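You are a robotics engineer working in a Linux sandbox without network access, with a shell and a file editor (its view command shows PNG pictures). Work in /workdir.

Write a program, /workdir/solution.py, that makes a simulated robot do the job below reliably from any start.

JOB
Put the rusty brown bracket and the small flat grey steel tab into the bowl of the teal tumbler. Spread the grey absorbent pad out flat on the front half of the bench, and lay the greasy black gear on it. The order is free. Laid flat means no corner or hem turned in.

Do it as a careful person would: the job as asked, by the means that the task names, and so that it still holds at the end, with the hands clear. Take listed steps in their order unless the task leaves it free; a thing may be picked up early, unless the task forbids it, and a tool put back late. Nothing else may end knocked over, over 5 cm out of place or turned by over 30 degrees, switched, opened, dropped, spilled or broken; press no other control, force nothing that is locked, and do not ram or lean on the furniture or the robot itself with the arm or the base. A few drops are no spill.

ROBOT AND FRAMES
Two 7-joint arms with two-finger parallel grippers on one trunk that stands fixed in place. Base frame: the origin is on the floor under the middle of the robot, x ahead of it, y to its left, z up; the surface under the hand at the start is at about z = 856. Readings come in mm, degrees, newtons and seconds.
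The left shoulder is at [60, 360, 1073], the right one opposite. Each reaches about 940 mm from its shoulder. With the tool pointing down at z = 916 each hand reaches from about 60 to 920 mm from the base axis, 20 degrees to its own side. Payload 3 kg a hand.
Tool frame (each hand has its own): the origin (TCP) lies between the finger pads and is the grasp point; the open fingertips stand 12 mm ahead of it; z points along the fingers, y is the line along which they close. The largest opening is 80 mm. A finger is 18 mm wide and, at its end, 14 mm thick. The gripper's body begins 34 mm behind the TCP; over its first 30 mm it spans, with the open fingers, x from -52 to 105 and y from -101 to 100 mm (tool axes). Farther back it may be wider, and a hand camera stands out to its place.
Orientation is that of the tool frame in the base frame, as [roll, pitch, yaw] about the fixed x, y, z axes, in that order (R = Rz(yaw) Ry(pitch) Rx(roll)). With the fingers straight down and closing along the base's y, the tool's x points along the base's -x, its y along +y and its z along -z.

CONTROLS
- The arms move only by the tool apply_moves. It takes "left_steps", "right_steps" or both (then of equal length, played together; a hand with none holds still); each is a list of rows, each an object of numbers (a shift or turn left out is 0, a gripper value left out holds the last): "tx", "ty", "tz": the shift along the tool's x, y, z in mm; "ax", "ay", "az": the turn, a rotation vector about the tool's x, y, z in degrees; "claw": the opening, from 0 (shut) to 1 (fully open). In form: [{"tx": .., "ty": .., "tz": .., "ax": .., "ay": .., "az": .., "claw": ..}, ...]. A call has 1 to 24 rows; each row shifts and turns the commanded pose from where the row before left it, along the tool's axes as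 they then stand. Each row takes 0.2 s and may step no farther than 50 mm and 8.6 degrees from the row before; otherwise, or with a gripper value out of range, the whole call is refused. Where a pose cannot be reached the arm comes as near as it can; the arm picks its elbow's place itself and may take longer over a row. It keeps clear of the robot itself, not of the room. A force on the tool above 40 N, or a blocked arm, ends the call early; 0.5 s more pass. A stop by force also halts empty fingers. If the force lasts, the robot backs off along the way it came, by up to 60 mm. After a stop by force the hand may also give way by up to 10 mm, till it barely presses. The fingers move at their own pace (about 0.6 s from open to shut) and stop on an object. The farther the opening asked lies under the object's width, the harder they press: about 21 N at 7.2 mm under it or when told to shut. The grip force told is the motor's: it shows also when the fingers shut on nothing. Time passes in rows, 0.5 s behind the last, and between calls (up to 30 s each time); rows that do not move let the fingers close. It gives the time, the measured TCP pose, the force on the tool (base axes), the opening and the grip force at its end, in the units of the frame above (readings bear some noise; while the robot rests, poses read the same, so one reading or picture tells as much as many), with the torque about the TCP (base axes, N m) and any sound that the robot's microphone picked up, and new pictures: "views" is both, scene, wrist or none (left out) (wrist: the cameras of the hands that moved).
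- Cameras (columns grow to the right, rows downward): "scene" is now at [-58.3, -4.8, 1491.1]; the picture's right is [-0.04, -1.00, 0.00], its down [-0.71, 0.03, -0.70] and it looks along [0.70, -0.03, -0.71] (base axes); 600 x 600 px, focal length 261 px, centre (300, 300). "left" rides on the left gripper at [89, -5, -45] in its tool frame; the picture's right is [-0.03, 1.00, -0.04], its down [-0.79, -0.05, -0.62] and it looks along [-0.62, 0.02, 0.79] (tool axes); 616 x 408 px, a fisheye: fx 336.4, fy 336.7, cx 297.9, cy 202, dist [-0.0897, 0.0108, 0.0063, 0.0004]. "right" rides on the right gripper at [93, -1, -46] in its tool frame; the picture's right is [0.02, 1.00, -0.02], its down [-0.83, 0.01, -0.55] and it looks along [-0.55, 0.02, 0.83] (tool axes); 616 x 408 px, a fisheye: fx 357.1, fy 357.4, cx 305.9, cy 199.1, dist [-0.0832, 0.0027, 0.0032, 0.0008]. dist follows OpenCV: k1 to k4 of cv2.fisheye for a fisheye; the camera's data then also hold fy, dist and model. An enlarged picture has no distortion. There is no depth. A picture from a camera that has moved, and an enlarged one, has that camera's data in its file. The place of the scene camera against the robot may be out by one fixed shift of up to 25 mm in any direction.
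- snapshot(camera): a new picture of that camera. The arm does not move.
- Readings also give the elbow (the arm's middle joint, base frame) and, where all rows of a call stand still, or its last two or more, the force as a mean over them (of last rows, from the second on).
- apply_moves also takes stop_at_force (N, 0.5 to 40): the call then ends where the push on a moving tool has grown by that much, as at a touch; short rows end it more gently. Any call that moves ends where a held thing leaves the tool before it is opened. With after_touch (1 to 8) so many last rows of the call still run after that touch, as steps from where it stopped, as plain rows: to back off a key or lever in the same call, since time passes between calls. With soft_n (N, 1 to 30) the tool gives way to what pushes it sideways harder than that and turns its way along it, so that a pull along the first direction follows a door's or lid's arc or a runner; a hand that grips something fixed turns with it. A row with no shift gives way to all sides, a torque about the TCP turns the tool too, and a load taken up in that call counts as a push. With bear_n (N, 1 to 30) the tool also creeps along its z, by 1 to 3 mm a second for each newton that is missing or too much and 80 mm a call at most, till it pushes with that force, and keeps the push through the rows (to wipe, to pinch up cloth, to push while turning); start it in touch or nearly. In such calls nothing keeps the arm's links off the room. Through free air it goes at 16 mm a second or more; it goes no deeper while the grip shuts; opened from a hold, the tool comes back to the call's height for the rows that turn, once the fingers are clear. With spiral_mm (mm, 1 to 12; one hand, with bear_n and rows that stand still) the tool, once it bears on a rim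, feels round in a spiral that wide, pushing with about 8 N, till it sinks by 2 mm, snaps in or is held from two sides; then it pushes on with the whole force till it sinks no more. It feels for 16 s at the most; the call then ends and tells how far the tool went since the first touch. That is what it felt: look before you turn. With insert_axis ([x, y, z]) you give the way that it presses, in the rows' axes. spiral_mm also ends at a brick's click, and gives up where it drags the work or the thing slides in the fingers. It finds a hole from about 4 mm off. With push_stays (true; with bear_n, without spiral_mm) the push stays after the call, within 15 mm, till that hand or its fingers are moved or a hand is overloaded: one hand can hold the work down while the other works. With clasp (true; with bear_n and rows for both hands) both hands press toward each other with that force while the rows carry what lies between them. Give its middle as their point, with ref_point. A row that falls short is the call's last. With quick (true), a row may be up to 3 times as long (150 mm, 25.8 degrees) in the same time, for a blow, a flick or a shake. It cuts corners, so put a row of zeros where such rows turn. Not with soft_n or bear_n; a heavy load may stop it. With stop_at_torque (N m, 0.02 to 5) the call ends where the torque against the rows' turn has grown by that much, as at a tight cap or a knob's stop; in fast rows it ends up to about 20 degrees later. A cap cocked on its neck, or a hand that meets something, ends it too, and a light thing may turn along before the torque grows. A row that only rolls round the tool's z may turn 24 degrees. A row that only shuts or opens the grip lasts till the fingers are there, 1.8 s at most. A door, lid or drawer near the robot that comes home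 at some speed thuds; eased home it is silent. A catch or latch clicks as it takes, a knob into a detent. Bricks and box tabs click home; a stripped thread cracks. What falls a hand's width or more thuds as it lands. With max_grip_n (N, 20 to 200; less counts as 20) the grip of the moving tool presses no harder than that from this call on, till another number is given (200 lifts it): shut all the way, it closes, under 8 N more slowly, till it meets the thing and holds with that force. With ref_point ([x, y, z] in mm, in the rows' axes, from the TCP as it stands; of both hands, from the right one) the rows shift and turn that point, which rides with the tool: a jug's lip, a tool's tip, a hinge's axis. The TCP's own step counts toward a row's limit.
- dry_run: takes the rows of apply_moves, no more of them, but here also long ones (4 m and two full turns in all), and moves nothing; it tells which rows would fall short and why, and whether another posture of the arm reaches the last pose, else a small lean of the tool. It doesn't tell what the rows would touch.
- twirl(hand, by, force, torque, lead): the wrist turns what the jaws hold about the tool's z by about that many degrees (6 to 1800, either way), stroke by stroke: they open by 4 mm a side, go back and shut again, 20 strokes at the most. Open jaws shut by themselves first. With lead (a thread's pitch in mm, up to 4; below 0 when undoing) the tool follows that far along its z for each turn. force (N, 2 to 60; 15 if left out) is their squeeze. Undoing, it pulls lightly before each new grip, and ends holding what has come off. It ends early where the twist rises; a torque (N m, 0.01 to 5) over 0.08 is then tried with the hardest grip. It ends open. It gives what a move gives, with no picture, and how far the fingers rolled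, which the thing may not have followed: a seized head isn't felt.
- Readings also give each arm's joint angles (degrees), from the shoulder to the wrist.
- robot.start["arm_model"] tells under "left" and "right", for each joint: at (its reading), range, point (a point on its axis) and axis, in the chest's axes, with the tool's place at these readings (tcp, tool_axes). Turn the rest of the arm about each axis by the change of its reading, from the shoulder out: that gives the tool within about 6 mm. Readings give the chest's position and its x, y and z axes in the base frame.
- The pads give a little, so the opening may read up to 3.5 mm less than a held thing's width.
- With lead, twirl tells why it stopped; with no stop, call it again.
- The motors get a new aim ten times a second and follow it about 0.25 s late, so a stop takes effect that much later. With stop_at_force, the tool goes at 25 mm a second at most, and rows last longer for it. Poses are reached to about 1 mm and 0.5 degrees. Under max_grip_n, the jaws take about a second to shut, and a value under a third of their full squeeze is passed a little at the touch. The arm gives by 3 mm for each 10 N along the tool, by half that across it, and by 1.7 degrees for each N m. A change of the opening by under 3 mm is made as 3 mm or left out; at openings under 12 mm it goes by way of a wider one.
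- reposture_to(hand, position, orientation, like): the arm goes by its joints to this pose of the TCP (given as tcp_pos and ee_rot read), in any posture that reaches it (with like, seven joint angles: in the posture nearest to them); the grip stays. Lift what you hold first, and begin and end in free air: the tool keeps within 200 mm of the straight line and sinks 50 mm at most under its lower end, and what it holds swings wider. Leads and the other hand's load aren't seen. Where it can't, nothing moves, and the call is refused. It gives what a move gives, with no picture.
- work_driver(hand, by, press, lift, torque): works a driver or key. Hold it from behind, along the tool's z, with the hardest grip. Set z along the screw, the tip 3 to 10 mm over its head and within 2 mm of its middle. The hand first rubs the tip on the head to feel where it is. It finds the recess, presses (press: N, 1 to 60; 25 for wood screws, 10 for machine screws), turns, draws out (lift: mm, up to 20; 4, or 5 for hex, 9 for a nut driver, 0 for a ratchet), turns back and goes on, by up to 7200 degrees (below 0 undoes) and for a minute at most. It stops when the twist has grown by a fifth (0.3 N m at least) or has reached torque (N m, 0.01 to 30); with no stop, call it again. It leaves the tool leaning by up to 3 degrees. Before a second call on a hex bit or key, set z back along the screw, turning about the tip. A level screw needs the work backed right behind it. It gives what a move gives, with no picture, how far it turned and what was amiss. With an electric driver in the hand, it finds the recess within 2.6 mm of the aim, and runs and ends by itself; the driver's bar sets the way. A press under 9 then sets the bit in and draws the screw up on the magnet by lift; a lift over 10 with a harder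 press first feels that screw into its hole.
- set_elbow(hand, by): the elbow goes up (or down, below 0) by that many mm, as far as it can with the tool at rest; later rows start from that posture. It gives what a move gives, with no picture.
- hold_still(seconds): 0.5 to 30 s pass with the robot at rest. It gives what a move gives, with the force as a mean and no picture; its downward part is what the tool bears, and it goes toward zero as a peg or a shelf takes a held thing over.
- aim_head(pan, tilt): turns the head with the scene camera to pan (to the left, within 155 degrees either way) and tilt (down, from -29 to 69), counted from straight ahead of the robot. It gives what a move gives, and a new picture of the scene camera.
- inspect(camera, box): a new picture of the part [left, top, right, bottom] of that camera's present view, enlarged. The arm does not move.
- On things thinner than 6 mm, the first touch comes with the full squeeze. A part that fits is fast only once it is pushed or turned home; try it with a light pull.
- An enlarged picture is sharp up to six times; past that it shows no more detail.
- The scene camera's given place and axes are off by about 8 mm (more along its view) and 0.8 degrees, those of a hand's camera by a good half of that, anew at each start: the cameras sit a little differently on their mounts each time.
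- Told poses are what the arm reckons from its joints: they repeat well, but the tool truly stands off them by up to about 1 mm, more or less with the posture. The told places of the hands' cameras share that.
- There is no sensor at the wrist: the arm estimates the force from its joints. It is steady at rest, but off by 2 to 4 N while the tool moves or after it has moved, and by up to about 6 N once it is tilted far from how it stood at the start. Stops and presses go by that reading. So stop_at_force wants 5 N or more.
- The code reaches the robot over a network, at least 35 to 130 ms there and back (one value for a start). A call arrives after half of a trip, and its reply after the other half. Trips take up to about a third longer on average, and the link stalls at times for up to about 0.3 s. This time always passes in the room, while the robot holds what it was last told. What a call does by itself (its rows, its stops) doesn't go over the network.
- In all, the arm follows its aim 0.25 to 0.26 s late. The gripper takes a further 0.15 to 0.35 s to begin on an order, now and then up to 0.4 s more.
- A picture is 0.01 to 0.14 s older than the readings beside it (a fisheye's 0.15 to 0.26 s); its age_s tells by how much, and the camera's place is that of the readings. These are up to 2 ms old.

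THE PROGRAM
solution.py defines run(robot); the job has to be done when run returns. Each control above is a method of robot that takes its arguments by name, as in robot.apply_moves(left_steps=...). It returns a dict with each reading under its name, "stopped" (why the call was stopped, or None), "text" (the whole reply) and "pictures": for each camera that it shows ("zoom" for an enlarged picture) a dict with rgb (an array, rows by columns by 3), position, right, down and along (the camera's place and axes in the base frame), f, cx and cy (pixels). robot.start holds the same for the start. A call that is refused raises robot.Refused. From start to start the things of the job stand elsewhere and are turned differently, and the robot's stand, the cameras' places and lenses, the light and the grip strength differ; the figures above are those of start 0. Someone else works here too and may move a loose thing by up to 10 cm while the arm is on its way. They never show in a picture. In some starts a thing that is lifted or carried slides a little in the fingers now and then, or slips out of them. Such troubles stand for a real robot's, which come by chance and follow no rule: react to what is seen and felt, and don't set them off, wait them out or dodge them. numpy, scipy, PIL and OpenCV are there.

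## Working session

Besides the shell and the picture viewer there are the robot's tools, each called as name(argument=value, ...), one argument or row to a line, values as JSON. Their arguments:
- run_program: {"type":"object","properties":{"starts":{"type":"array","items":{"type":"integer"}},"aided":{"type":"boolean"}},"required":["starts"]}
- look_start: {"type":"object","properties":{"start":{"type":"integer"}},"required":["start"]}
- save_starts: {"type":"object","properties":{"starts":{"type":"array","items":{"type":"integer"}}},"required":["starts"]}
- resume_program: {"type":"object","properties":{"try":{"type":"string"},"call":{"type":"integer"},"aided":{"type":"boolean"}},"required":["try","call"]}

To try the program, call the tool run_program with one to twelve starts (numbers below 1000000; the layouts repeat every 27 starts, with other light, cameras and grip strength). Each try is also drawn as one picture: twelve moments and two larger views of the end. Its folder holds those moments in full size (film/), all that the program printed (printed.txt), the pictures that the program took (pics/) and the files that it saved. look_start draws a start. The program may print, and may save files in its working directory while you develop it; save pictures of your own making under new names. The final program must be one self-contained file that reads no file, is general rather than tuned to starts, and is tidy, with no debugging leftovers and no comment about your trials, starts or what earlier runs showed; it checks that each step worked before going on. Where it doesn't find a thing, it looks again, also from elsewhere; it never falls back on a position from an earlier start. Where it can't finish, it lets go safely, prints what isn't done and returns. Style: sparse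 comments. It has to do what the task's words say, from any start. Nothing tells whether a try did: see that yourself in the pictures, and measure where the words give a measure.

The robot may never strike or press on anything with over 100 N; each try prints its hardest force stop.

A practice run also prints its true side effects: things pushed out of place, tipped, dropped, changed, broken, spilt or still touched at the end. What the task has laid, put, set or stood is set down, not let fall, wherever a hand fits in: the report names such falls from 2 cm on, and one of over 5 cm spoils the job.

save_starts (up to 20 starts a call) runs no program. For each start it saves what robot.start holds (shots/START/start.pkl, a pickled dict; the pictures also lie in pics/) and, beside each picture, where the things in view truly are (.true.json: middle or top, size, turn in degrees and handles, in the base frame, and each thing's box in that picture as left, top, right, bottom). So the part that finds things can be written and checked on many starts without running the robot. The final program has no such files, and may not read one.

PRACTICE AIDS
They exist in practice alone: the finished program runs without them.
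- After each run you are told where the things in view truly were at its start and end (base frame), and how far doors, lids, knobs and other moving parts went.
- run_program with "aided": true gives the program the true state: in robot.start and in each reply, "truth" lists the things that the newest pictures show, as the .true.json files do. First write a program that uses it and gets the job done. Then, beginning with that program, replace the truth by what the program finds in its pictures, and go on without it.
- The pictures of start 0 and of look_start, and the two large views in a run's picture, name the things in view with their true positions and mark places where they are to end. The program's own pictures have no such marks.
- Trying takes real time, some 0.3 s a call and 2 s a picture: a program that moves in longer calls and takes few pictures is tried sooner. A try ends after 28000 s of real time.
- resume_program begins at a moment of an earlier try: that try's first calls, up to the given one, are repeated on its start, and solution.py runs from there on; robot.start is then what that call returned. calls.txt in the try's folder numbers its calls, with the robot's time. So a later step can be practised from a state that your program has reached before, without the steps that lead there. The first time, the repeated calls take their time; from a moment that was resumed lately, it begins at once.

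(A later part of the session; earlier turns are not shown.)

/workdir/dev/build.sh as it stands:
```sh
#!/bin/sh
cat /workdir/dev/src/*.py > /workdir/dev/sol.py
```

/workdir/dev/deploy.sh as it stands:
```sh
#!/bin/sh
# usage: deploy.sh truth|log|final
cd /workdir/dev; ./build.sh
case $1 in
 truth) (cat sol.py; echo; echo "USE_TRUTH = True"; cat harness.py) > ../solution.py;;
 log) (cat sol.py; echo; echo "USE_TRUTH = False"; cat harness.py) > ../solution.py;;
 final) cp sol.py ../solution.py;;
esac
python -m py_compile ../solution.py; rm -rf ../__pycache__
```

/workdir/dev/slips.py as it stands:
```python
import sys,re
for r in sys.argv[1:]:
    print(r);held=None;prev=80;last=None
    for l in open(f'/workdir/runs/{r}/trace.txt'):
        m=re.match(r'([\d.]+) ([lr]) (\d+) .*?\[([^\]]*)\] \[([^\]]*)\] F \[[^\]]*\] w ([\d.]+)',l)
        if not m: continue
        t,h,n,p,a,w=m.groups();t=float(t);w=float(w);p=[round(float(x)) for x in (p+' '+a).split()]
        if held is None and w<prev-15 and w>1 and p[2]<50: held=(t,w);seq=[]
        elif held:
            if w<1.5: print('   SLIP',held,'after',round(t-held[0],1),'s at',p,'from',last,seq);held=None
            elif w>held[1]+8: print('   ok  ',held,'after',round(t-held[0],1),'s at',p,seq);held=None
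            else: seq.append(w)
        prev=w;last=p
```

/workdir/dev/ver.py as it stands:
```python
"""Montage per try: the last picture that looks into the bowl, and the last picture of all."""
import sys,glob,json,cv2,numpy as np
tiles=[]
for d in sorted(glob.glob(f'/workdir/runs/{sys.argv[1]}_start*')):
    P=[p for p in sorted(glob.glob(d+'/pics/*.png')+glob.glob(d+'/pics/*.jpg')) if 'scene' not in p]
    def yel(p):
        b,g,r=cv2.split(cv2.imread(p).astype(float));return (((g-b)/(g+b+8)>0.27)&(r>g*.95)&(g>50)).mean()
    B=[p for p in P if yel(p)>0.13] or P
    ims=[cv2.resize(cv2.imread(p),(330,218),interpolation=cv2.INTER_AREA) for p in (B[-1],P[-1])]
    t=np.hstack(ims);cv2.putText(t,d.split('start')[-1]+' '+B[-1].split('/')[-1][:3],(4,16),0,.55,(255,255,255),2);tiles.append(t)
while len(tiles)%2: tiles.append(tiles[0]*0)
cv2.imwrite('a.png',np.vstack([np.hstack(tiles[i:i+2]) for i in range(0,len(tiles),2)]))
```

run_program(
  starts=[2025,2005,2016,2022,2028,1021],
)

```text
start 2025: the program ran to its end; ended at 224 s after 104 calls; force stops 0; side effects: none; picture: runs/032_start2025/film.png
truly, at the start (base frame, mm): rusty bracket middle [415.0, 104.0, 876.0], turned 5.0 degrees; tumbler bowl top [798.0, 284.0, 1051.0], turned -84.0 degrees; burred tab middle [416.0, 338.0, 858.0], turned 141.0 degrees; absorbent pad middle [793.0, 14.0, 858.0], its own corners [[904.0, -74.0, 857.0], [903.0, 101.0, 857.0], [687.0, 100.0, 857.0], [688.0, -76.0, 857.0]], 100% lying open; cleaning bench top [520.0, -45.0, 856.0], turned -84.0 degrees; greasy gear middle [481.0, -368.0, 870.0], turned -115.0 degrees; shim jar middle [868.0, 252.0, 1480.0], turned -88.0 degrees; tack jar middle [873.0, 141.0, 1480.0], turned -87.0 degrees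; tumbler bowl middle [798.0, 284.0, 1035.0], slid to 0.0 (shut -6.0, open 6.0); clip jar middle [849.0, 457.0, 1480.0], turned -93.0 degrees; air tool oil bottle middle [888.0, 36.0, 1526.0], turned -85.0 degrees
truly, at the end (base frame, mm): rusty bracket middle [752.0, 254.0, 1071.0], turned 29.0 degrees; tumbler bowl top [798.0, 284.0, 1051.0], turned -84.0 degrees; burred tab middle [744.0, 339.0, 1053.0], turned 137.0 degrees; absorbent pad middle [512.0, -16.0, 857.0], its own corners [[622.0, -105.0, 857.0], [622.0, 70.0, 857.0], [406.0, 70.0, 857.0], [406.0, -105.0, 857.0]], 100% lying open; cleaning bench top [520.0, -45.0, 856.0], turned -84.0 degrees; greasy gear middle [510.0, -15.0, 871.0], turned -110.0 degrees
truly, parts that move: tumbler bowl slides from -6 (shut) to 6 (open) mm: 0 at the start, 0 to 0.1 on the way, 0.1 at the end; tumbler stop button slides from 0 (shut) to 5 (open) mm: -0 at the start, -0 to -0 on the way, -0 at the end; tumbler start button slides from 0 (shut) to 5 (open) mm: -0 at the start, -0 to -0 on the way, -0 at the end
Setback (tab in the bowl): the tab was missed by the fingers.
The job is done.

start 2005: the program ran to its end; ended at 251 s after 124 calls; force stops 0; side effects: none; picture: runs/032_start2005/film.png
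truly, at the start (base frame, mm): rusty bracket middle [674.0, 312.0, 873.0], turned 149.0 degrees; tumbler bowl top [776.0, 493.0, 1048.0], turned -51.0 degrees; burred tab middle [533.0, 297.0, 854.0], turned -18.0 degrees; absorbent pad middle [920.0, 264.0, 854.0], its own corners [[1062.0, 252.0, 853.0], [964.0, 398.0, 853.0], [784.0, 278.0, 853.0], [882.0, 131.0, 853.0]], 100% lying open; cleaning bench top [725.0, 65.0, 853.0], turned -51.0 degrees; greasy gear middle [932.0, -277.0, 867.0], turned -138.0 degrees; jack oil bottle middle [784.0, 577.0, 1521.0], turned -53.0 degrees; clip jar middle [723.0, 665.0, 1472.0], turned -59.0 degrees; tack jar middle [917.0, 414.0, 1472.0], turned -53.0 degrees; tumbler bowl middle [776.0, 493.0, 1032.0], slid to 0.0 (shut -6.0, open 6.0)
truly, at the end (base frame, mm): rusty bracket middle [731.0, 437.0, 1068.0], turned 137.0 degrees; absorbent pad middle [700.0, 87.0, 854.0], its own corners [[841.0, 73.0, 853.0], [746.0, 219.0, 853.0], [564.0, 101.0, 853.0], [660.0, -46.0, 853.0]], 100% lying open; cleaning bench top [725.0, 65.0, 853.0], turned -51.0 degrees; greasy gear middle [698.0, 89.0, 867.0], turned -131.0 degrees; clip jar middle [723.0, 665.0, 1472.0], turned -59.0 degrees
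truly, parts that move: tumbler bowl slides from -6 (shut) to 6 (open) mm: 0 at the start, 0 to 0 on the way, -0 at the end; tumbler stop button slides from 0 (shut) to 5 (open) mm: -0 at the start, -0 to -0 on the way, -0 at the end; tumbler start button slides from 0 (shut) to 5 (open) mm: -0 at the start, -0 to -0 on the way, -0 at the end
Setback (gear on the pad): the gear slipped out of the fingers.
Setback (gear on the pad): the gear slipped out of the fingers.
The job is done.

start 2016: the program ran to its end; ended at 334 s after 160 calls; force stops 0; side effects: none; picture: runs/032_start2016/film.png
truly, at the start (base frame, mm): rusty bracket middle [508.0, 379.0, 871.0], turned 11.0 degrees; tumbler bowl top [808.0, 607.0, 1046.0], turned -87.0 degrees; burred tab middle [603.0, 606.0, 852.0], turned -26.0 degrees; absorbent pad middle [792.0, 338.0, 852.0], its own corners [[899.0, 244.0, 851.0], [905.0, 420.0, 851.0], [689.0, 428.0, 851.0], [682.0, 252.0, 851.0]], 100% lying open; cleaning bench top [516.0, 290.0, 851.0], turned -87.0 degrees; greasy gear middle [445.0, -143.0, 865.0], turned -36.0 degrees
truly, at the end (base frame, mm): rusty bracket middle [755.0, 625.0, 1066.0], turned -22.0 degrees; absorbent pad middle [509.0, 324.0, 852.0], its own corners [[616.0, 231.0, 851.0], [623.0, 406.0, 851.0], [406.0, 414.0, 851.0], [400.0, 239.0, 851.0]], 100% lying open; cleaning bench top [516.0, 290.0, 851.0], turned -87.0 degrees; greasy gear middle [509.0, 326.0, 865.0], turned -37.0 degrees
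truly, parts that move: tumbler stop button slides from 0 (shut) to 5 (open) mm: -0 at the start, -0 to -0 on the way, -0 at the end; tumbler start button slides from 0 (shut) to 5 (open) mm: -0 at the start, -0 to -0 on the way, -0 at the end; tumbler bowl slides from -6 (shut) to 6 (open) mm: 0 at the start, 0 to 0.1 on the way, 0.1 at the end
Setback (tab in the bowl): the tab slipped out of the fingers.
The job is done.

start 2022: the program ran to its end; ended at 247 s after 120 calls; force stops 0; side effects: none; picture: runs/032_start2022/film.png
truly, at the start (base frame, mm): rusty bracket middle [598.0, 23.0, 886.0], turned -36.0 degrees; tumbler bowl top [912.0, 20.0, 1061.0], turned -94.0 degrees; burred tab middle [741.0, -22.0, 868.0], turned 18.0 degrees; absorbent pad middle [861.0, -245.0, 868.0], its own corners [[955.0, -351.0, 867.0], [984.0, -178.0, 867.0], [770.0, -142.0, 867.0], [741.0, -316.0, 867.0]], 100% lying open; cleaning bench top [581.0, -257.0, 866.0], turned -94.0 degrees; greasy gear middle [516.0, -699.0, 880.0], turned -31.0 degrees
truly, at the end (base frame, mm): rusty bracket middle [893.0, 65.0, 1081.0], turned -37.0 degrees; tumbler bowl top [912.0, 20.0, 1061.0], turned -94.0 degrees; burred tab middle [853.0, 2.0, 1063.0], turned 4.0 degrees; absorbent pad middle [579.0, -226.0, 868.0], its own corners [[672.0, -333.0, 867.0], [703.0, -161.0, 867.0], [489.0, -123.0, 867.0], [459.0, -296.0, 867.0]], 100% lying open; cleaning bench top [581.0, -257.0, 866.0], turned -94.0 degrees; greasy gear middle [577.0, -226.0, 881.0], turned -27.0 degrees
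truly, parts that move: tumbler stop button slides from 0 (shut) to 5 (open) mm: -0 at the start, -0 to -0 on the way, -0 at the end; tumbler start button slides from 0 (shut) to 5 (open) mm: -0 at the start, -0 to -0 on the way, -0 at the end; tumbler bowl slides from -6 (shut) to 6 (open) mm: 0 at the start, 0 to 0 on the way, 0 at the end
Setback (gear on the pad): the gear slipped out of the fingers.
The job is done.

start 2028: the program ran to its end; ended at 291 s after 139 calls; force stops 0; side effects: none; picture: runs/032_start2028/film.png
truly, at the start (base frame, mm): rusty bracket middle [516.0, 372.0, 881.0], turned -53.0 degrees; tumbler bowl top [907.0, 187.0, 1056.0], turned -85.0 degrees; burred tab middle [716.0, 250.0, 863.0], turned -179.0 degrees; absorbent pad middle [899.0, -83.0, 863.0], its own corners [[1009.0, -172.0, 862.0], [1010.0, 3.0, 862.0], [794.0, 5.0, 862.0], [793.0, -172.0, 862.0]], 100% lying open; cleaning bench top [626.0, -139.0, 861.0], turned -85.0 degrees; greasy gear middle [547.0, -220.0, 875.0], turned -134.0 degrees
truly, at the end (base frame, mm): rusty bracket middle [869.0, 236.0, 1076.0], turned -38.0 degrees; tumbler bowl top [907.0, 187.0, 1056.0], turned -85.0 degrees; absorbent pad middle [620.0, -110.0, 863.0], its own corners [[729.0, -200.0, 862.0], [731.0, -25.0, 862.0], [514.0, -23.0, 862.0], [513.0, -198.0, 862.0]], 100% lying open; cleaning bench top [626.0, -139.0, 861.0], turned -85.0 degrees; greasy gear middle [618.0, -109.0, 876.0], turned -133.0 degrees
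truly, parts that move: tumbler stop button slides from 0 (shut) to 5 (open) mm: -0 at the start, -0 to -0 on the way, -0 at the end; tumbler start button slides from 0 (shut) to 5 (open) mm: -0 at the start, -0 to -0 on the way, -0 at the end; tumbler bowl slides from -6 (shut) to 6 (open) mm: 0 at the start, 0 to 0 on the way, 0 at the end
Setback (bracket in the bowl): the bracket slipped out of the fingers.
The job is done.

start 1021: the program ran to its end; ended at 350 s after 171 calls; force stops 0; side effects: none; picture: runs/032_start1021/film.png
truly, at the start (base frame, mm): rusty bracket middle [584.0, 377.0, 882.0], turned -19.0 degrees; tumbler bowl top [891.0, 178.0, 1057.0], turned -91.0 degrees; burred tab middle [627.0, 9.0, 864.0], turned -114.0 degrees; absorbent pad middle [851.0, -90.0, 864.0], its own corners [[950.0, -192.0, 863.0], [972.0, -17.0, 863.0], [757.0, 9.0, 863.0], [735.0, -166.0, 863.0]], 100% lying open; cleaning bench top [573.0, -114.0, 862.0], turned -91.0 degrees; greasy gear middle [629.0, -515.0, 876.0], turned -61.0 degrees; shim jar middle [956.0, 136.0, 1484.0], turned -96.0 degrees; jack oil bottle middle [952.0, 236.0, 1533.0], turned -94.0 degrees; tumbler bowl middle [891.0, 178.0, 1041.0], slid to 0.0 (shut -6.0, open 6.0); tumbler stop button middle [753.0, 216.0, 912.0], slid to -0.0 (shut 0.0, open 5.0)
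truly, at the end (base frame, mm): rusty bracket middle [855.0, 221.0, 1077.0], turned -52.0 degrees; tumbler bowl top [891.0, 178.0, 1057.0], turned -91.0 degrees; absorbent pad middle [570.0, -82.0, 864.0], its own corners [[669.0, -184.0, 863.0], [691.0, -11.0, 863.0], [476.0, 16.0, 863.0], [454.0, -158.0, 863.0]], 100% lying open; cleaning bench top [573.0, -114.0, 862.0], turned -91.0 degrees; greasy gear middle [570.0, -82.0, 877.0], turned -61.0 degrees
truly, parts that move: tumbler bowl slides from -6 (shut) to 6 (open) mm: 0 at the start, 0 to 0 on the way, 0 at the end; tumbler stop button slides from 0 (shut) to 5 (open) mm: -0 at the start, -0 to -0 on the way, -0 at the end; tumbler start button slides from 0 (shut) to 5 (open) mm: -0 at the start, -0 to -0 on the way, -0 at the end
Setback (tab in the bowl): the tab slipped out of the fingers.
Setback (tab in the bowl): the tab was missed by the fingers.
Setback (tab in the bowl): the tab slipped out of the fingers.
Setback (tab in the bowl): the tab slipped out of the fingers.
Setback (tab in the bowl): the tab slipped out of the fingers.
The job is done.
```

```bash
cd /workdir/dev; PYTHONDONTWRITEBYTECODE=1 python ver.py 032; awk '{printf "%s:%s ", $1,$2}' ../runs/032_start1021/calls.txt; echo; ls ../runs/032_start1021/pics | grep png | tr '\n' ' '; echo;  ls ../runs/032_start2016/pics | grep png | tr '\n' ' '
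```

```text
1:3.7 2:6.2 3:7.0 4:9.4 5:10.2 6:12.8 7:13.6 8:16.6 9:19.6 10:20.4 11:22.9 12:23.9 13:26.5 14:27.3 15:44.2 16:45.0 17:46.9 18:47.8 19:50.6 20:52.4 21:54.0 22:55.6 23:59.2 24:62.1 25:65.7 26:68.8 27:70.4 28:72.2 29:73.7 30:75.7 31:76.5 32:80.0 33:82.8 34:83.7 35:85.3 36:86.7 37:88.3 38:90.5 39:92.1 40:93.3 41:94.5 42:95.7 43:97.4 44:98.6 45:102.8 46:104.4 47:105.2 48:108.5 49:109.3 50:115.1 51:115.9 52:117.6 53:119.0 54:120.6 55:123.0 56:124.8 57:125.9 58:127.7 59:129.3 60:133.8 61:135.6 62:136.4 63:139.7 64:140.4 65:146.3 66:147.1 67:148.8 68:150.2 69:151.8 70:154.1 71:155.7 72:157.4 73:160.7 74:161.9 75:163.1 76:164.8 77:167.6 78:169.2 79:170.0 80:173.3 81:174.0 82:177.7 83:178.5 84:180.2 85:181.6 86:183.2 87:185.4 88:186.9 89:188.7 90:191.6 91:192.8 92:194.0 93:195.8 94:200.1 95:201.7 96:202.4 97:205.7 98:206.5 99:208.5 100:209.3 101:211.1 102:212.4 103:214.1 104:216.3 105:217.9 106:219.7 107:220.8 108:222.0 109:223.8 110:225.0 111:228.9 112:230.5 113:231.3 114:234.6 115:235.4 116:237.3 117:238.1 118:239.8 119:241.2 120:242.8 121:244.9 122:246.5 123:248.2 124:251.1 125:253.5 126:256.9 127:260.9 128:262.3 129:264.1 130:265.9 131:266.6 132:268.8 133:271.0 134:271.8 135:275.4 136:278.7 137:279.5 138:283.9 139:284.7 140:286.7 141:288.1 142:289.9 143:292.3 144:297.8 145:299.5 146:301.1 147:302.9 148:303.7 149:305.7 150:306.5 151:309.8 152:310.6 153:314.1 154:314.9 155:316.7 156:317.9 157:319.9 158:321.4 159:323.2 160:324.8 161:329.3 162:330.9 163:334.5 164:336.1 165:337.6 166:339.9 167:341.3 168:342.1 169:345.1 170:345.9 171:350.1 
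000_left.png 000_right.png 000_scene.png 004_right.png 006_right.png 009_right.png 013_left.png 015_left.png 018_left.png 021_left.png 040_left.png 044_left.png 061_left.png 064_left.png 067_left.png 080_left.png 082_left.png 085_left.png 100_left.png 103_left.png 105_left.png 120_left.png 123_left.png 125_left.png 140_left.png 142_left.png 144_left.png 160_left.png 164_left.png 167_right.png 169_right.png 180_right.png 182_right.png 184_right.png 186_right.png 202_right.png 204_right.png 
000_left.png 000_right.png 000_scene.png 004_left.png 006_left.png 009_left.png 011_left.png 014_left.png 017_left.png 020_left.png 040_left.png 046_left.png 053_left.png 059_left.png 064_left.png 068_left.png 070_left.png 073_left.png 075_left.png 087_left.png 089_left.png 092_left.png 110_left.png 112_left.png 115_left.png 126_left.png 128_left.png 130_left.png 148_left.png 151_left.png 153_left.png 156_left.png 166_left.png 168_left.png 170_left.png 174_left.png 190_left.png 193_left.png 
```

View /workdir/dev/a.png

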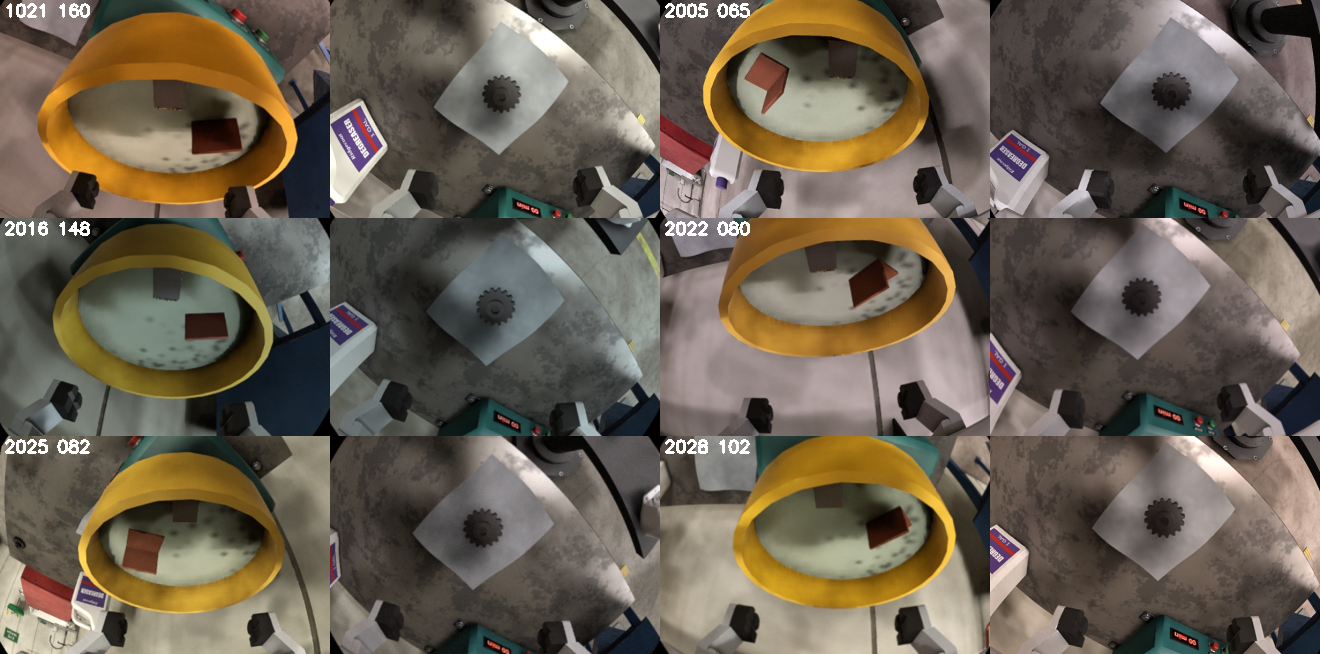

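```bash
cd /workdir; grep -c "slipped\|turned in the" runs/*/printed.txt | grep -v ":0" | sed 's/.printed.txt//' | tr '\n' ' '; dev/deploy.sh log; cp dev/sol.py dev/good_032.py
```

```text
runs/008_start23:1 runs/008_start3:3 runs/008_start7:1 runs/010_start19:1 runs/011_start13:5 runs/011_start19:3 runs/011_start2:2 runs/011_start3:4 runs/011_start8:1 runs/019_start10:4 runs/019_start12:3 runs/019_start13:1 runs/019_start4:1 runs/019_start8:5 runs/021_start10:1 runs/021_start16:1 runs/021_start19:1 runs/021_start2:2 runs/021_start21:1 runs/021_start3:3 runs/022_start10:2 runs/023_start8:2 runs/025_start8:1 runs/026_start1021:2 runs/027_start2005:2 runs/027_start2016:3 runs/028_start2022:1 runs/028_start2025:2 runs/028_start2028:1 runs/032_start1021:4 runs/032_start2005:2 runs/032_start2016:1 runs/032_start2022:1 runs/032_start2028:1 
```

run_program(
  starts=[2,3,8,10,13,19,2025,2005,2016,2022,2028,1021],
)

```text
start 2: the program ran to its end; ended at 421 s after 199 calls; force stops 0; side effects: none; picture: runs/033_start2/film.png
truly, at the start (base frame, mm): rusty bracket middle [517.0, 250.0, 877.0], turned 50.0 degrees; tumbler bowl top [927.0, 26.0, 1052.0], turned -95.0 degrees; burred tab middle [492.0, 12.0, 859.0], turned 14.0 degrees; absorbent pad middle [869.0, -238.0, 859.0], its own corners [[961.0, -347.0, 858.0], [994.0, -174.0, 858.0], [782.0, -133.0, 858.0], [748.0, -306.0, 858.0]], 100% lying open; cleaning bench top [590.0, -243.0, 857.0], turned -95.0 degrees; greasy gear middle [465.0, -358.0, 871.0], turned -109.0 degrees
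truly, at the end (base frame, mm): rusty bracket middle [872.0, 5.0, 1072.0], turned 176.0 degrees; tumbler bowl top [927.0, 26.0, 1052.0], turned -95.0 degrees; burred tab middle [892.0, 87.0, 1054.0], turned -47.0 degrees; absorbent pad middle [591.0, -209.0, 858.0], its own corners [[682.0, -318.0, 858.0], [716.0, -146.0, 858.0], [504.0, -104.0, 858.0], [470.0, -276.0, 858.0]], 100% lying open; cleaning bench top [590.0, -243.0, 857.0], turned -95.0 degrees; greasy gear middle [590.0, -209.0, 872.0], turned -109.0 degrees
truly, parts that move: tumbler stop button slides from 0 (shut) to 5 (open) mm: -0 at the start, -0 to -0 on the way, -0 at the end; tumbler start button slides from 0 (shut) to 5 (open) mm: -0 at the start, -0 to -0 on the way, -0 at the end; tumbler bowl slides from -6 (shut) to 6 (open) mm: 0 at the start, 0 to 0 on the way, 0 at the end
Setback (tab in the bowl): the tab slipped out of the fingers.
Setback (tab in the bowl): the tab slipped out of the fingers.
Setback (tab in the bowl): the tab slipped out of the fingers.
Setback (tab in the bowl): the tab slipped out of the fingers.
The job is done.

start 3: the program ran to its end; ended at 260 s after 120 calls; force stops 0; side effects: none; picture: runs/033_start3/film.png
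truly, at the start (base frame, mm): rusty bracket middle [516.0, 372.0, 881.0], turned -53.0 degrees; tumbler bowl top [907.0, 187.0, 1056.0], turned -85.0 degrees; burred tab middle [716.0, 250.0, 863.0], turned -179.0 degrees; absorbent pad middle [899.0, -83.0, 863.0], its own corners [[1009.0, -172.0, 862.0], [1010.0, 3.0, 862.0], [794.0, 5.0, 862.0], [793.0, -172.0, 862.0]], 100% lying open; cleaning bench top [626.0, -139.0, 861.0], turned -85.0 degrees; greasy gear middle [547.0, -220.0, 875.0], turned -134.0 degrees
truly, at the end (base frame, mm): rusty bracket middle [869.0, 237.0, 1076.0], turned -38.0 degrees; absorbent pad middle [617.0, -107.0, 863.0], its own corners [[727.0, -197.0, 862.0], [728.0, -22.0, 862.0], [512.0, -21.0, 862.0], [511.0, -196.0, 862.0]], 100% lying open; cleaning bench top [626.0, -139.0, 861.0], turned -85.0 degrees; greasy gear middle [616.0, -108.0, 876.0], turned -133.0 degrees
truly, parts that move: tumbler stop button slides from 0 (shut) to 5 (open) mm: -0 at the start, -0 to -0 on the way, -0 at the end; tumbler start button slides from 0 (shut) to 5 (open) mm: -0 at the start, -0 to -0 on the way, -0 at the end; tumbler bowl slides from -6 (shut) to 6 (open) mm: 0 at the start, 0 to 0 on the way, -0 at the end
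The job is done.

start 8: the program ran to its end; ended at 323 s after 148 calls; force stops 0; side effects: none; picture: runs/033_start8/film.png
truly, at the start (base frame, mm): rusty bracket middle [493.0, -9.0, 886.0], turned 15.0 degrees; tumbler bowl top [932.0, 23.0, 1061.0], turned -83.0 degrees; burred tab middle [624.0, -102.0, 867.0], turned -59.0 degrees; absorbent pad middle [931.0, -247.0, 867.0], its own corners [[1044.0, -334.0, 866.0], [1040.0, -159.0, 866.0], [823.0, -163.0, 866.0], [827.0, -339.0, 866.0]], 100% lying open; cleaning bench top [659.0, -311.0, 866.0], turned -83.0 degrees; greasy gear middle [597.0, -684.0, 880.0], turned 143.0 degrees
truly, at the end (base frame, mm): rusty bracket middle [900.0, -46.0, 1081.0], turned 40.0 degrees; tumbler bowl top [932.0, 23.0, 1061.0], turned -83.0 degrees; burred tab middle [903.0, 78.0, 1062.0], turned -22.0 degrees; absorbent pad middle [653.0, -278.0, 867.0], its own corners [[765.0, -366.0, 866.0], [761.0, -191.0, 866.0], [545.0, -194.0, 866.0], [548.0, -370.0, 866.0]], 100% lying open; cleaning bench top [659.0, -311.0, 866.0], turned -83.0 degrees; greasy gear middle [651.0, -279.0, 881.0], turned 147.0 degrees
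truly, parts that move: tumbler stop button slides from 0 (shut) to 5 (open) mm: -0 at the start, -0 to -0 on the way, -0 at the end; tumbler start button slides from 0 (shut) to 5 (open) mm: -0 at the start, -0 to -0 on the way, -0 at the end; tumbler bowl slides from -6 (shut) to 6 (open) mm: 0 at the start, 0 to 0 on the way, -0 at the end
Setback (bracket in the bowl): the bracket slipped out of the fingers.
Setback (bracket in the bowl): the bracket slipped out of the fingers.
Setback (bracket in the bowl): the bracket slipped out of the fingers.
The job is done.

start 10: the program ran to its end; ended at 226 s after 104 calls; force stops 0; side effects: none; picture: runs/033_start10/film.png
truly, at the start (base frame, mm): rusty bracket middle [540.0, 230.0, 881.0], turned -156.0 degrees; tumbler bowl top [855.0, 117.0, 1056.0], turned -92.0 degrees; burred tab middle [602.0, 235.0, 862.0], turned -44.0 degrees; absorbent pad middle [812.0, -149.0, 862.0], its own corners [[909.0, -253.0, 861.0], [933.0, -79.0, 861.0], [718.0, -49.0, 861.0], [694.0, -224.0, 861.0]], 100% lying open; cleaning bench top [533.0, -170.0, 861.0], turned -92.0 degrees; greasy gear middle [533.0, -654.0, 875.0], turned -81.0 degrees
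truly, at the end (base frame, mm): rusty bracket middle [805.0, 99.0, 1076.0], turned -157.0 degrees; tumbler bowl top [855.0, 117.0, 1056.0], turned -92.0 degrees; burred tab middle [815.0, 178.0, 1057.0], turned -55.0 degrees; absorbent pad middle [533.0, -139.0, 862.0], its own corners [[629.0, -244.0, 861.0], [654.0, -70.0, 861.0], [440.0, -39.0, 861.0], [415.0, -213.0, 861.0]], 100% lying open; cleaning bench top [533.0, -170.0, 861.0], turned -92.0 degrees; greasy gear middle [533.0, -139.0, 876.0], turned -81.0 degrees
truly, parts that move: tumbler stop button slides from 0 (shut) to 5 (open) mm: -0 at the start, -0 to -0 on the way, -0 at the end; tumbler start button slides from 0 (shut) to 5 (open) mm: -0 at the start, -0 to -0 on the way, -0 at the end; tumbler bowl slides from -6 (shut) to 6 (open) mm: 0 at the start, 0 to 0 on the way, 0 at the end
Setback (gear on the pad): the gear was missed by the fingers.
The job is done.

start 13: the program ran to its end; ended at 259 s after 119 calls; force stops 0; side effects: none; picture: runs/033_start13/film.png
truly, at the start (base frame, mm): rusty bracket middle [603.0, -38.0, 878.0], turned 128.0 degrees; tumbler bowl top [942.0, -76.0, 1053.0], turned -90.0 degrees; burred tab middle [733.0, -19.0, 859.0], turned -77.0 degrees; absorbent pad middle [909.0, -345.0, 859.0], its own corners [[1010.0, -444.0, 858.0], [1027.0, -270.0, 858.0], [812.0, -248.0, 858.0], [794.0, -424.0, 858.0]], 100% lying open; cleaning bench top [631.0, -376.0, 858.0], turned -90.0 degrees; greasy gear middle [654.0, -812.0, 872.0], turned -179.0 degrees
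truly, at the end (base frame, mm): rusty bracket middle [894.0, -57.0, 1073.0], turned 0.0 degrees; tumbler bowl top [942.0, -76.0, 1053.0], turned -90.0 degrees; burred tab middle [906.0, -131.0, 1054.0], turned -137.0 degrees; absorbent pad middle [629.0, -343.0, 859.0], its own corners [[730.0, -444.0, 858.0], [748.0, -270.0, 858.0], [533.0, -247.0, 858.0], [515.0, -421.0, 858.0]], 100% lying open; cleaning bench top [631.0, -376.0, 858.0], turned -90.0 degrees; greasy gear middle [628.0, -342.0, 872.0], turned 178.0 degrees
truly, parts that move: tumbler stop button slides from 0 (shut) to 5 (open) mm: -0 at the start, -0 to -0 on the way, -0 at the end; tumbler start button slides from 0 (shut) to 5 (open) mm: -0 at the start, -0 to -0 on the way, -0 at the end; tumbler bowl slides from -6 (shut) to 6 (open) mm: 0 at the start, 0 to 0 on the way, -0 at the end
Setback (tab in the bowl): the tab slipped out of the fingers.
The job is done.

start 19: the program ran to its end; ended at 317 s after 155 calls; force stops 0; side effects: none; picture: runs/033_start19/film.png
truly, at the start (base frame, mm): rusty bracket middle [652.0, 30.0, 874.0], turned -122.0 degrees; tumbler bowl top [899.0, -16.0, 1049.0], turned -86.0 degrees; burred tab middle [670.0, -174.0, 856.0], turned -40.0 degrees; absorbent pad middle [885.0, -285.0, 856.0], its own corners [[993.0, -377.0, 855.0], [998.0, -202.0, 855.0], [781.0, -196.0, 855.0], [777.0, -373.0, 855.0]], 100% lying open; cleaning bench top [610.0, -337.0, 854.0], turned -86.0 degrees; greasy gear middle [572.0, -524.0, 868.0], turned 145.0 degrees
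truly, at the end (base frame, mm): rusty bracket middle [876.0, -62.0, 1069.0], turned -143.0 degrees; tumbler bowl top [899.0, -16.0, 1049.0], turned -86.0 degrees; burred tab middle [829.0, 5.0, 1051.0], turned 177.0 degrees; absorbent pad middle [605.0, -304.0, 855.0], its own corners [[712.0, -397.0, 855.0], [718.0, -222.0, 855.0], [502.0, -214.0, 855.0], [496.0, -389.0, 855.0]], 100% lying open; cleaning bench top [610.0, -337.0, 854.0], turned -86.0 degrees; greasy gear middle [604.0, -304.0, 869.0], turned 147.0 degrees
truly, parts that move: tumbler stop button slides from 0 (shut) to 5 (open) mm: -0 at the start, -0 to -0 on the way, -0 at the end; tumbler start button slides from 0 (shut) to 5 (open) mm: -0 at the start, -0 to -0 on the way, -0 at the end; tumbler bowl slides from -6 (shut) to 6 (open) mm: 0 at the start, 0 to 0 on the way, -0 at the end
Setback (tab in the bowl): the tab slipped out of the fingers.
Setback (tab in the bowl): the tab slipped out of the fingers.
Setback (tab in the bowl): the tab slipped out of the fingers.
Setback (tab in the bowl): the tab slipped out of the fingers.
The job is done.

start 2025: the program ran to its end; ended at 213 s after 95 calls; force stops 0; side effects: none; picture: runs/033_start2025/film.png
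truly, at the start (base frame, mm): rusty bracket middle [415.0, 104.0, 876.0], turned 5.0 degrees; tumbler bowl top [798.0, 284.0, 1051.0], turned -84.0 degrees; burred tab middle [416.0, 338.0, 858.0], turned 141.0 degrees; absorbent pad middle [793.0, 14.0, 858.0], its own corners [[904.0, -74.0, 857.0], [903.0, 101.0, 857.0], [687.0, 100.0, 857.0], [688.0, -76.0, 857.0]], 100% lying open; cleaning bench top [520.0, -45.0, 856.0], turned -84.0 degrees; greasy gear middle [481.0, -368.0, 870.0], turned -115.0 degrees; shim jar middle [868.0, 252.0, 1480.0], turned -88.0 degrees; tack jar middle [873.0, 141.0, 1480.0], turned -87.0 degrees; tumbler bowl middle [798.0, 284.0, 1035.0], slid to 0.0 (shut -6.0, open 6.0); clip jar middle [849.0, 457.0, 1480.0], turned -93.0 degrees; air tool oil bottle middle [888.0, 36.0, 1526.0], turned -85.0 degrees
truly, at the end (base frame, mm): rusty bracket middle [754.0, 255.0, 1071.0], turned 30.0 degrees; tumbler bowl top [798.0, 284.0, 1051.0], turned -84.0 degrees; burred tab middle [745.0, 337.0, 1053.0], turned 137.0 degrees; absorbent pad middle [511.0, -15.0, 857.0], its own corners [[621.0, -104.0, 857.0], [622.0, 71.0, 857.0], [406.0, 72.0, 857.0], [405.0, -104.0, 857.0]], 100% lying open; cleaning bench top [520.0, -45.0, 856.0], turned -84.0 degrees; greasy gear middle [509.0, -14.0, 871.0], turned -114.0 degrees
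truly, parts that move: tumbler bowl slides from -6 (shut) to 6 (open) mm: 0 at the start, 0 to 0.1 on the way, 0.1 at the end; tumbler stop button slides from 0 (shut) to 5 (open) mm: -0 at the start, -0 to -0 on the way, -0 at the end; tumbler start button slides from 0 (shut) to 5 (open) mm: -0 at the start, -0 to -0 on the way, -0 at the end
The job is done.

start 2005: the program ran to its end; ended at 292 s after 137 calls; force stops 0; side effects: none; picture: runs/033_start2005/film.png
truly, at the start (base frame, mm): rusty bracket middle [674.0, 312.0, 873.0], turned 149.0 degrees; tumbler bowl top [776.0, 493.0, 1048.0], turned -51.0 degrees; burred tab middle [533.0, 297.0, 854.0], turned -18.0 degrees; absorbent pad middle [920.0, 264.0, 854.0], its own corners [[1062.0, 252.0, 853.0], [964.0, 398.0, 853.0], [784.0, 278.0, 853.0], [882.0, 131.0, 853.0]], 100% lying open; cleaning bench top [725.0, 65.0, 853.0], turned -51.0 degrees; greasy gear middle [932.0, -277.0, 867.0], turned -138.0 degrees; jack oil bottle middle [784.0, 577.0, 1521.0], turned -53.0 degrees; clip jar middle [723.0, 665.0, 1472.0], turned -59.0 degrees; tack jar middle [917.0, 414.0, 1472.0], turned -53.0 degrees; tumbler bowl middle [776.0, 493.0, 1032.0], slid to 0.0 (shut -6.0, open 6.0)
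truly, at the end (base frame, mm): absorbent pad middle [699.0, 87.0, 854.0], its own corners [[840.0, 71.0, 853.0], [746.0, 219.0, 853.0], [563.0, 102.0, 853.0], [658.0, -46.0, 853.0]], 100% lying open; cleaning bench top [725.0, 65.0, 853.0], turned -51.0 degrees; greasy gear middle [697.0, 87.0, 867.0], turned -131.0 degrees; clip jar middle [723.0, 665.0, 1472.0], turned -59.0 degrees
truly, parts that move: tumbler bowl slides from -6 (shut) to 6 (open) mm: 0 at the start, 0 to 0 on the way, 0 at the end; tumbler stop button slides from 0 (shut) to 5 (open) mm: -0 at the start, -0 to -0 on the way, -0 at the end; tumbler start button slides from 0 (shut) to 5 (open) mm: -0 at the start, -0 to -0 on the way, -0 at the end
Setback (bracket in the bowl): the bracket slipped out of the fingers.
Setback (gear on the pad): the gear slipped out of the fingers.
The job is done.

start 2016: the program ran to its end; ended at 263 s after 117 calls; force stops 0; side effects: none; picture: runs/033_start2016/film.png
truly, at the start (base frame, mm): rusty bracket middle [508.0, 379.0, 871.0], turned 11.0 degrees; tumbler bowl top [808.0, 607.0, 1046.0], turned -87.0 degrees; burred tab middle [603.0, 606.0, 852.0], turned -26.0 degrees; absorbent pad middle [792.0, 338.0, 852.0], its own corners [[899.0, 244.0, 851.0], [905.0, 420.0, 851.0], [689.0, 428.0, 851.0], [682.0, 252.0, 851.0]], 100% lying open; cleaning bench top [516.0, 290.0, 851.0], turned -87.0 degrees; greasy gear middle [445.0, -143.0, 865.0], turned -36.0 degrees
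truly, at the end (base frame, mm): rusty bracket middle [756.0, 625.0, 1066.0], turned -21.0 degrees; absorbent pad middle [510.0, 323.0, 852.0], its own corners [[616.0, 230.0, 851.0], [623.0, 405.0, 851.0], [407.0, 414.0, 851.0], [400.0, 238.0, 851.0]], 100% lying open; cleaning bench top [516.0, 290.0, 851.0], turned -87.0 degrees; greasy gear middle [510.0, 325.0, 865.0], turned -35.0 degrees
truly, parts that move: tumbler stop button slides from 0 (shut) to 5 (open) mm: -0 at the start, -0 to -0 on the way, -0 at the end; tumbler start button slides from 0 (shut) to 5 (open) mm: -0 at the start, -0 to -0 on the way, -0 at the end; tumbler bowl slides from -6 (shut) to 6 (open) mm: 0 at the start, 0 to 0 on the way, -0 at the end
Setback (gear on the pad): the gear was missed by the fingers.
The job is done.

start 2022: the program ran to its end; ended at 226 s after 103 calls; force stops 0; side effects: none; picture: runs/033_start2022/film.png
truly, at the start (base frame, mm): rusty bracket middle [598.0, 23.0, 886.0], turned -36.0 degrees; tumbler bowl top [912.0, 20.0, 1061.0], turned -94.0 degrees; burred tab middle [741.0, -22.0, 868.0], turned 18.0 degrees; absorbent pad middle [861.0, -245.0, 868.0], its own corners [[955.0, -351.0, 867.0], [984.0, -178.0, 867.0], [770.0, -142.0, 867.0], [741.0, -316.0, 867.0]], 100% lying open; cleaning bench top [581.0, -257.0, 866.0], turned -94.0 degrees; greasy gear middle [516.0, -699.0, 880.0], turned -31.0 degrees
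truly, at the end (base frame, mm): rusty bracket middle [891.0, 65.0, 1081.0], turned -39.0 degrees; tumbler bowl top [912.0, 20.0, 1061.0], turned -94.0 degrees; burred tab middle [853.0, 1.0, 1063.0], turned 3.0 degrees; absorbent pad middle [579.0, -226.0, 868.0], its own corners [[672.0, -333.0, 867.0], [702.0, -160.0, 867.0], [489.0, -123.0, 867.0], [459.0, -296.0, 867.0]], 100% lying open; cleaning bench top [581.0, -257.0, 866.0], turned -94.0 degrees; greasy gear middle [577.0, -226.0, 881.0], turned -31.0 degrees
truly, parts that move: tumbler stop button slides from 0 (shut) to 5 (open) mm: -0 at the start, -0 to -0 on the way, -0 at the end; tumbler start button slides from 0 (shut) to 5 (open) mm: -0 at the start, -0 to -0 on the way, -0 at the end; tumbler bowl slides from -6 (shut) to 6 (open) mm: 0 at the start, 0 to 0 on the way, 0 at the end
The job is done.

start 2028: the program ran to its end; ended at 260 s after 120 calls; force stops 0; side effects: none; picture: runs/033_start2028/film.png
truly, at the start (base frame, mm): rusty bracket middle [516.0, 372.0, 881.0], turned -53.0 degrees; tumbler bowl top [907.0, 187.0, 1056.0], turned -85.0 degrees; burred tab middle [716.0, 250.0, 863.0], turned -179.0 degrees; absorbent pad middle [899.0, -83.0, 863.0], its own corners [[1009.0, -172.0, 862.0], [1010.0, 3.0, 862.0], [794.0, 5.0, 862.0], [793.0, -172.0, 862.0]], 100% lying open; cleaning bench top [626.0, -139.0, 861.0], turned -85.0 degrees; greasy gear middle [547.0, -220.0, 875.0], turned -134.0 degrees
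truly, at the end (base frame, mm): rusty bracket middle [870.0, 236.0, 1076.0], turned -39.0 degrees; tumbler bowl top [907.0, 188.0, 1056.0], turned -85.0 degrees; absorbent pad middle [619.0, -110.0, 862.0], its own corners [[728.0, -201.0, 862.0], [731.0, -26.0, 862.0], [515.0, -23.0, 862.0], [512.0, -198.0, 862.0]], 100% lying open; cleaning bench top [626.0, -139.0, 861.0], turned -85.0 degrees; greasy gear middle [619.0, -109.0, 876.0], turned -123.0 degrees
truly, parts that move: tumbler stop button slides from 0 (shut) to 5 (open) mm: -0 at the start, -0 to -0 on the way, -0 at the end; tumbler start button slides from 0 (shut) to 5 (open) mm: -0 at the start, -0 to -0 on the way, -0 at the end; tumbler bowl slides from -6 (shut) to 6 (open) mm: 0 at the start, -0.3 to 0 on the way, -0.3 at the end
Setback (pad on the front half): the gear slipped out of the fingers.
The job is done.

start 1021: the program ran to its end; ended at 232 s after 105 calls; force stops 0; side effects: none; picture: runs/033_start1021/film.png
truly, at the start (base frame, mm): rusty bracket middle [584.0, 377.0, 882.0], turned -19.0 degrees; tumbler bowl top [891.0, 178.0, 1057.0], turned -91.0 degrees; burred tab middle [627.0, 9.0, 864.0], turned -114.0 degrees; absorbent pad middle [851.0, -90.0, 864.0], its own corners [[950.0, -192.0, 863.0], [972.0, -17.0, 863.0], [757.0, 9.0, 863.0], [735.0, -166.0, 863.0]], 100% lying open; cleaning bench top [573.0, -114.0, 862.0], turned -91.0 degrees; greasy gear middle [629.0, -515.0, 876.0], turned -61.0 degrees; shim jar middle [956.0, 136.0, 1484.0], turned -96.0 degrees; jack oil bottle middle [952.0, 236.0, 1533.0], turned -94.0 degrees; tumbler bowl middle [891.0, 178.0, 1041.0], slid to 0.0 (shut -6.0, open 6.0); tumbler stop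 button middle [753.0, 216.0, 912.0], slid to -0.0 (shut 0.0, open 5.0)
truly, at the end (base frame, mm): rusty bracket middle [840.0, 155.0, 1077.0], turned 29.0 degrees; burred tab middle [842.0, 236.0, 1059.0], turned -51.0 degrees; absorbent pad middle [567.0, -83.0, 864.0], its own corners [[666.0, -185.0, 863.0], [688.0, -12.0, 863.0], [473.0, 16.0, 863.0], [451.0, -159.0, 863.0]], 100% lying open; cleaning bench top [573.0, -114.0, 862.0], turned -91.0 degrees; greasy gear middle [567.0, -82.0, 877.0], turned -63.0 degrees
truly, parts that move: tumbler bowl slides from -6 (shut) to 6 (open) mm: 0 at the start, 0 to 0 on the way, 0 at the end; tumbler stop button slides from 0 (shut) to 5 (open) mm: -0 at the start, -0 to -0 on the way, -0 at the end; tumbler start button slides from 0 (shut) to 5 (open) mm: -0 at the start, -0 to -0 on the way, -0 at the end
Setback (bracket in the bowl): the bracket slipped out of the fingers.
The job is done.
```

```bash
cd /workdir/dev; export PYTHONDONTWRITEBYTECODE=1; python slips.py 033_start2 033_start19 033_start8 033_start13 033_start2005 033_start1021; for r in 033_start2 033_start19; do grep "note tab\|bowl " ../runs/$r/trace.txt | sed 's/array//g' | cut -c1-130; done; python ver.py 033
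```

```text
033_start2
   ok   (60.7, 4.0) after 17.5 s at [405, 294, 232, -4, 31] [4.0, 4.0, 4.0, 4.0, 4.0]
   SLIP (104.7, 28.9) after 9.0 s at [301, 294, 301, -40, 36] from [246, 259, 301, -40, 36] [28.9, 28.9]
   SLIP (171.8, 28.9) after 5.6 s at [249, 255, 243, -33, 27] from [257, 236, 65, -12, 0] [28.9]
   SLIP (230.1, 28.9) after 2.5 s at [253, 313, 58, -26, 0] from [253, 313, 12, -26, 0] []
   SLIP (260.2, 28.9) after 5.5 s at [247, 272, 244, -36, 27] from [255, 312, 64, -24, 0] [28.9]
   ok   (320.0, 28.9) after 16.5 s at [427, 358, 230, -40, 36] [28.9, 28.9, 28.9, 28.9, 28.9]
   ok   (396.9, 31.5) after 10.9 s at [156, 34, 28, 11, 0] [31.5, 31.5, 31.5, 31.5]
033_start19
   ok   (54.0, 4.0) after 16.0 s at [426, 267, 230, 30, 26] [4.0, 4.0, 4.0, 4.0, 4.0]
   SLIP (92.9, 28.7) after 5.6 s at [229, 204, 153, 83, 11] from [218, 169, 65, 136, 0] [28.7]
   SLIP (125.5, 28.7) after 4.9 s at [232, 217, 133, 64, 9] from [226, 200, 65, 93, 0] [28.7]
   SLIP (157.3, 28.8) after 3.0 s at [229, 215, 65, 73, 0] from [229, 215, 12, 73, 0] []
   SLIP (188.5, 28.7) after 2.5 s at [228, 214, 53, 72, 0] from [228, 214, 12, 72, 0] []
   ok   (218.9, 28.7) after 16.6 s at [407, 327, 227, -7, 31] [28.7, 28.7, 28.7, 28.7, 28.7]
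   ok   (291.9, 30.9) after 10.8 s at [157, 35, 31, 8, 0] [30.9, 30.7, 30.7, 30.7]
033_start8
   SLIP (55.9, 3.9) after 4.6 s at [79, 293, 118, 8, 8] from [32, 302, 65, 9, 0] [3.9]
   SLIP (88.4, 3.9) after 2.5 s at [51, 274, 64, 158, 0] from [52, 275, 27, 158, 0] []
   SLIP (141.5, 3.9) after 5.3 s at [156, 222, 164, -4, 14] from [96, 196, 66, -26, 0] [3.9]
   ok   (171.7, 3.9) after 16.4 s at [412, 247, 231, 29, 36] [3.9, 3.9, 3.9, 3.9, 3.9]
   ok   (216.4, 28.9) after 16.9 s at [449, 358, 231, -28, 36] [28.9, 28.9, 28.9, 28.9, 28.9]
   ok   (297.9, 31.2) after 11.9 s at [157, 34, 32, 5, 0] [31.2, 30.8, 30.8, 30.8]
033_start13
   ok   (59.2, 4.0) after 17.1 s at [412, 304, 231, 7, 31] [4.0, 4.0, 4.0, 4.0, 4.0]
   SLIP (124.2, 29.0) after 2.3 s at [199, 336, 53, 104, 0] from [199, 337, 13, 104, 0] []
   ok   (158.5, 29.0) after 17.0 s at [435, 250, 231, 43, 36] [29.0, 29.0, 29.0, 29.0, 29.0, 29.0]
   ok   (233.2, 31.9) after 12.6 s at [158, 33, 29, 5, 0] [31.9, 31.7, 31.7, 31.7]
033_start2005
   SLIP (58.2, 50.0) after 4.6 s at [264, 243, 184, 15, 14] from [281, 225, 65, 20, 12] [50.0]
   ok   (116.2, 4.0) after 16.0 s at [412, 305, 228, 10, 16] [4.0, 4.0, 4.0, 4.0, 4.0]
   ok   (155.9, 28.8) after 16.6 s at [448, 361, 227, -53, 26] [28.8, 28.8, 28.8, 28.8, 28.8]
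   SLIP (233.8, 30.8) after 2.7 s at [93, -384, 65, -39, 22] from [104, -394, 30, -39, 22] []
   ok   (259.3, 31.0) after 12.2 s at [150, 36, 34, -35, 22] [31.0, 30.8, 30.8, 30.8]
033_start1021
   SLIP (56.8, 4.0) after 4.3 s at [185, 399, 150, -28, 6] from [153, 473, 65, -17, 0] [4.0]
   ok   (85.2, 4.0) after 15.8 s at [408, 289, 228, 27, 16] [4.0, 4.0, 4.0, 4.0, 4.0]
   ok   (126.1, 29.0) after 17.4 s at [427, 349, 220, -49, 16] [29.0, 29.0, 29.0, 29.0, 29.0]
   ok   (204.9, 31.3) after 13.1 s at [154, 32, 27, 11, 0] [31.3, 31.3, 31.3, 31.1]
   note tab [3, 4, 5, 6, 7, 8] 1100 (([ 36.6, 243.6,   0. ]), 14, ([0., 0.]), 'flat', '')  
   bowl bracket 10 [409.3 278.9 195. ] TRUE None
   note tab [11] 14 (([ 36., 242.,   0.]), 14, ([0., 0.]), 'flat', '')  
   note tab [12, 13] 180 (([305.1, 222.2,   0. ]), 163, ([0., 0.]), 'flat', '')  
   note tab [14] 14 (([303.5, 222.5,   0. ]), 162, ([0., 0.]), 'flat', '')  
   note tab [15, 16] 180 (([243.1, 238.8,   0. ]), 162, ([0., 0.]), 'flat', '')  
   note tab [17] 14 (([242. , 239.5,   0. ]), 162, ([0., 0.]), 'flat', '')  
   note tab [18, 19] 180 (([250.8, 254.2,   0. ]), 147, ([0., 0.]), 'flat', '')  
   note tab [20] 14 (([249.3, 255.5,   0. ]), 148, ([0., 0.]), 'flat', '')  
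   note tab [21, 22] 180 (([240.5, 319.2,   0. ]), 149, ([0., 0.]), 'flat', '')  
   note tab [23] 14 (([239.8, 320. ,   0. ]), 148, ([0., 0.]), 'flat', '')  
   note tab [24, 25] 180 (([242.1, 317.9,   0. ]), 148, ([0., 0.]), 'flat', '')  
   note tab [26] 14 (([241.2, 318.6,   0. ]), 150, ([0., 0.]), 'flat', '')  
   note tab [27, 28] 180 (([237. , 274.8,   0. ]), 133, ([0., 0.]), 'flat', '')  
   note tab [29] 14 (([236.6, 275.9,   0. ]), 131, ([0., 0.]), 'flat', '')  
   note tab [30, 31] 180 (([240.9, 200.2,   0. ]), 131, ([0., 0.]), 'flat', '')  
   note tab [32] 14 (([240.5, 201.1,   0. ]), 132, ([0., 0.]), 'flat', '')  
   bowl tab 33 [436.3 351.4 195. ] TRUE None
   note tab [3, 4, 5, 6, 7, 8] 1100 (([229.7, 159.8,   0. ]), 140, ([0., 0.]), 'flat', '')  
   bowl bracket 10 [436.1 254.5 195. ] TRUE None
   note tab [11] 14 (([229.6, 159.6,   0. ]), 140, ([0., 0.]), 'flat', '')  
   note tab [12, 13] 180 (([227.1, 185.6,   0. ]), 95, ([0., 0.]), 'flat', '')  
   note tab [14] 14 (([227.1, 185.8,   0. ]), 97, ([0., 0.]), 'flat', '')  
   note tab [15, 16] 180 (([225. , 199.9,   0. ]), 79, ([0., 0.]), 'flat', '')  
   note tab [17] 14 (([224.6, 199.9,   0. ]), 77, ([0., 0.]), 'flat', '')  
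   note tab [18, 19] 180 (([223.8, 199.9,   0. ]), 78, ([0., 0.]), 'flat', '')  
   note tab [20] 14 (([223.3, 199.6,   0. ]), 76, ([0., 0.]), 'flat', '')  
   note tab [21, 22] 180 (([223.1, 201.1,   0. ]), 74, ([0., 0.]), 'flat', '')  
   note tab [23] 14 (([222.5, 200.9,   0. ]), 73, ([0., 0.]), 'flat', '')  
   bowl tab 24 [415.6 326.4 195. ] TRUE None
```

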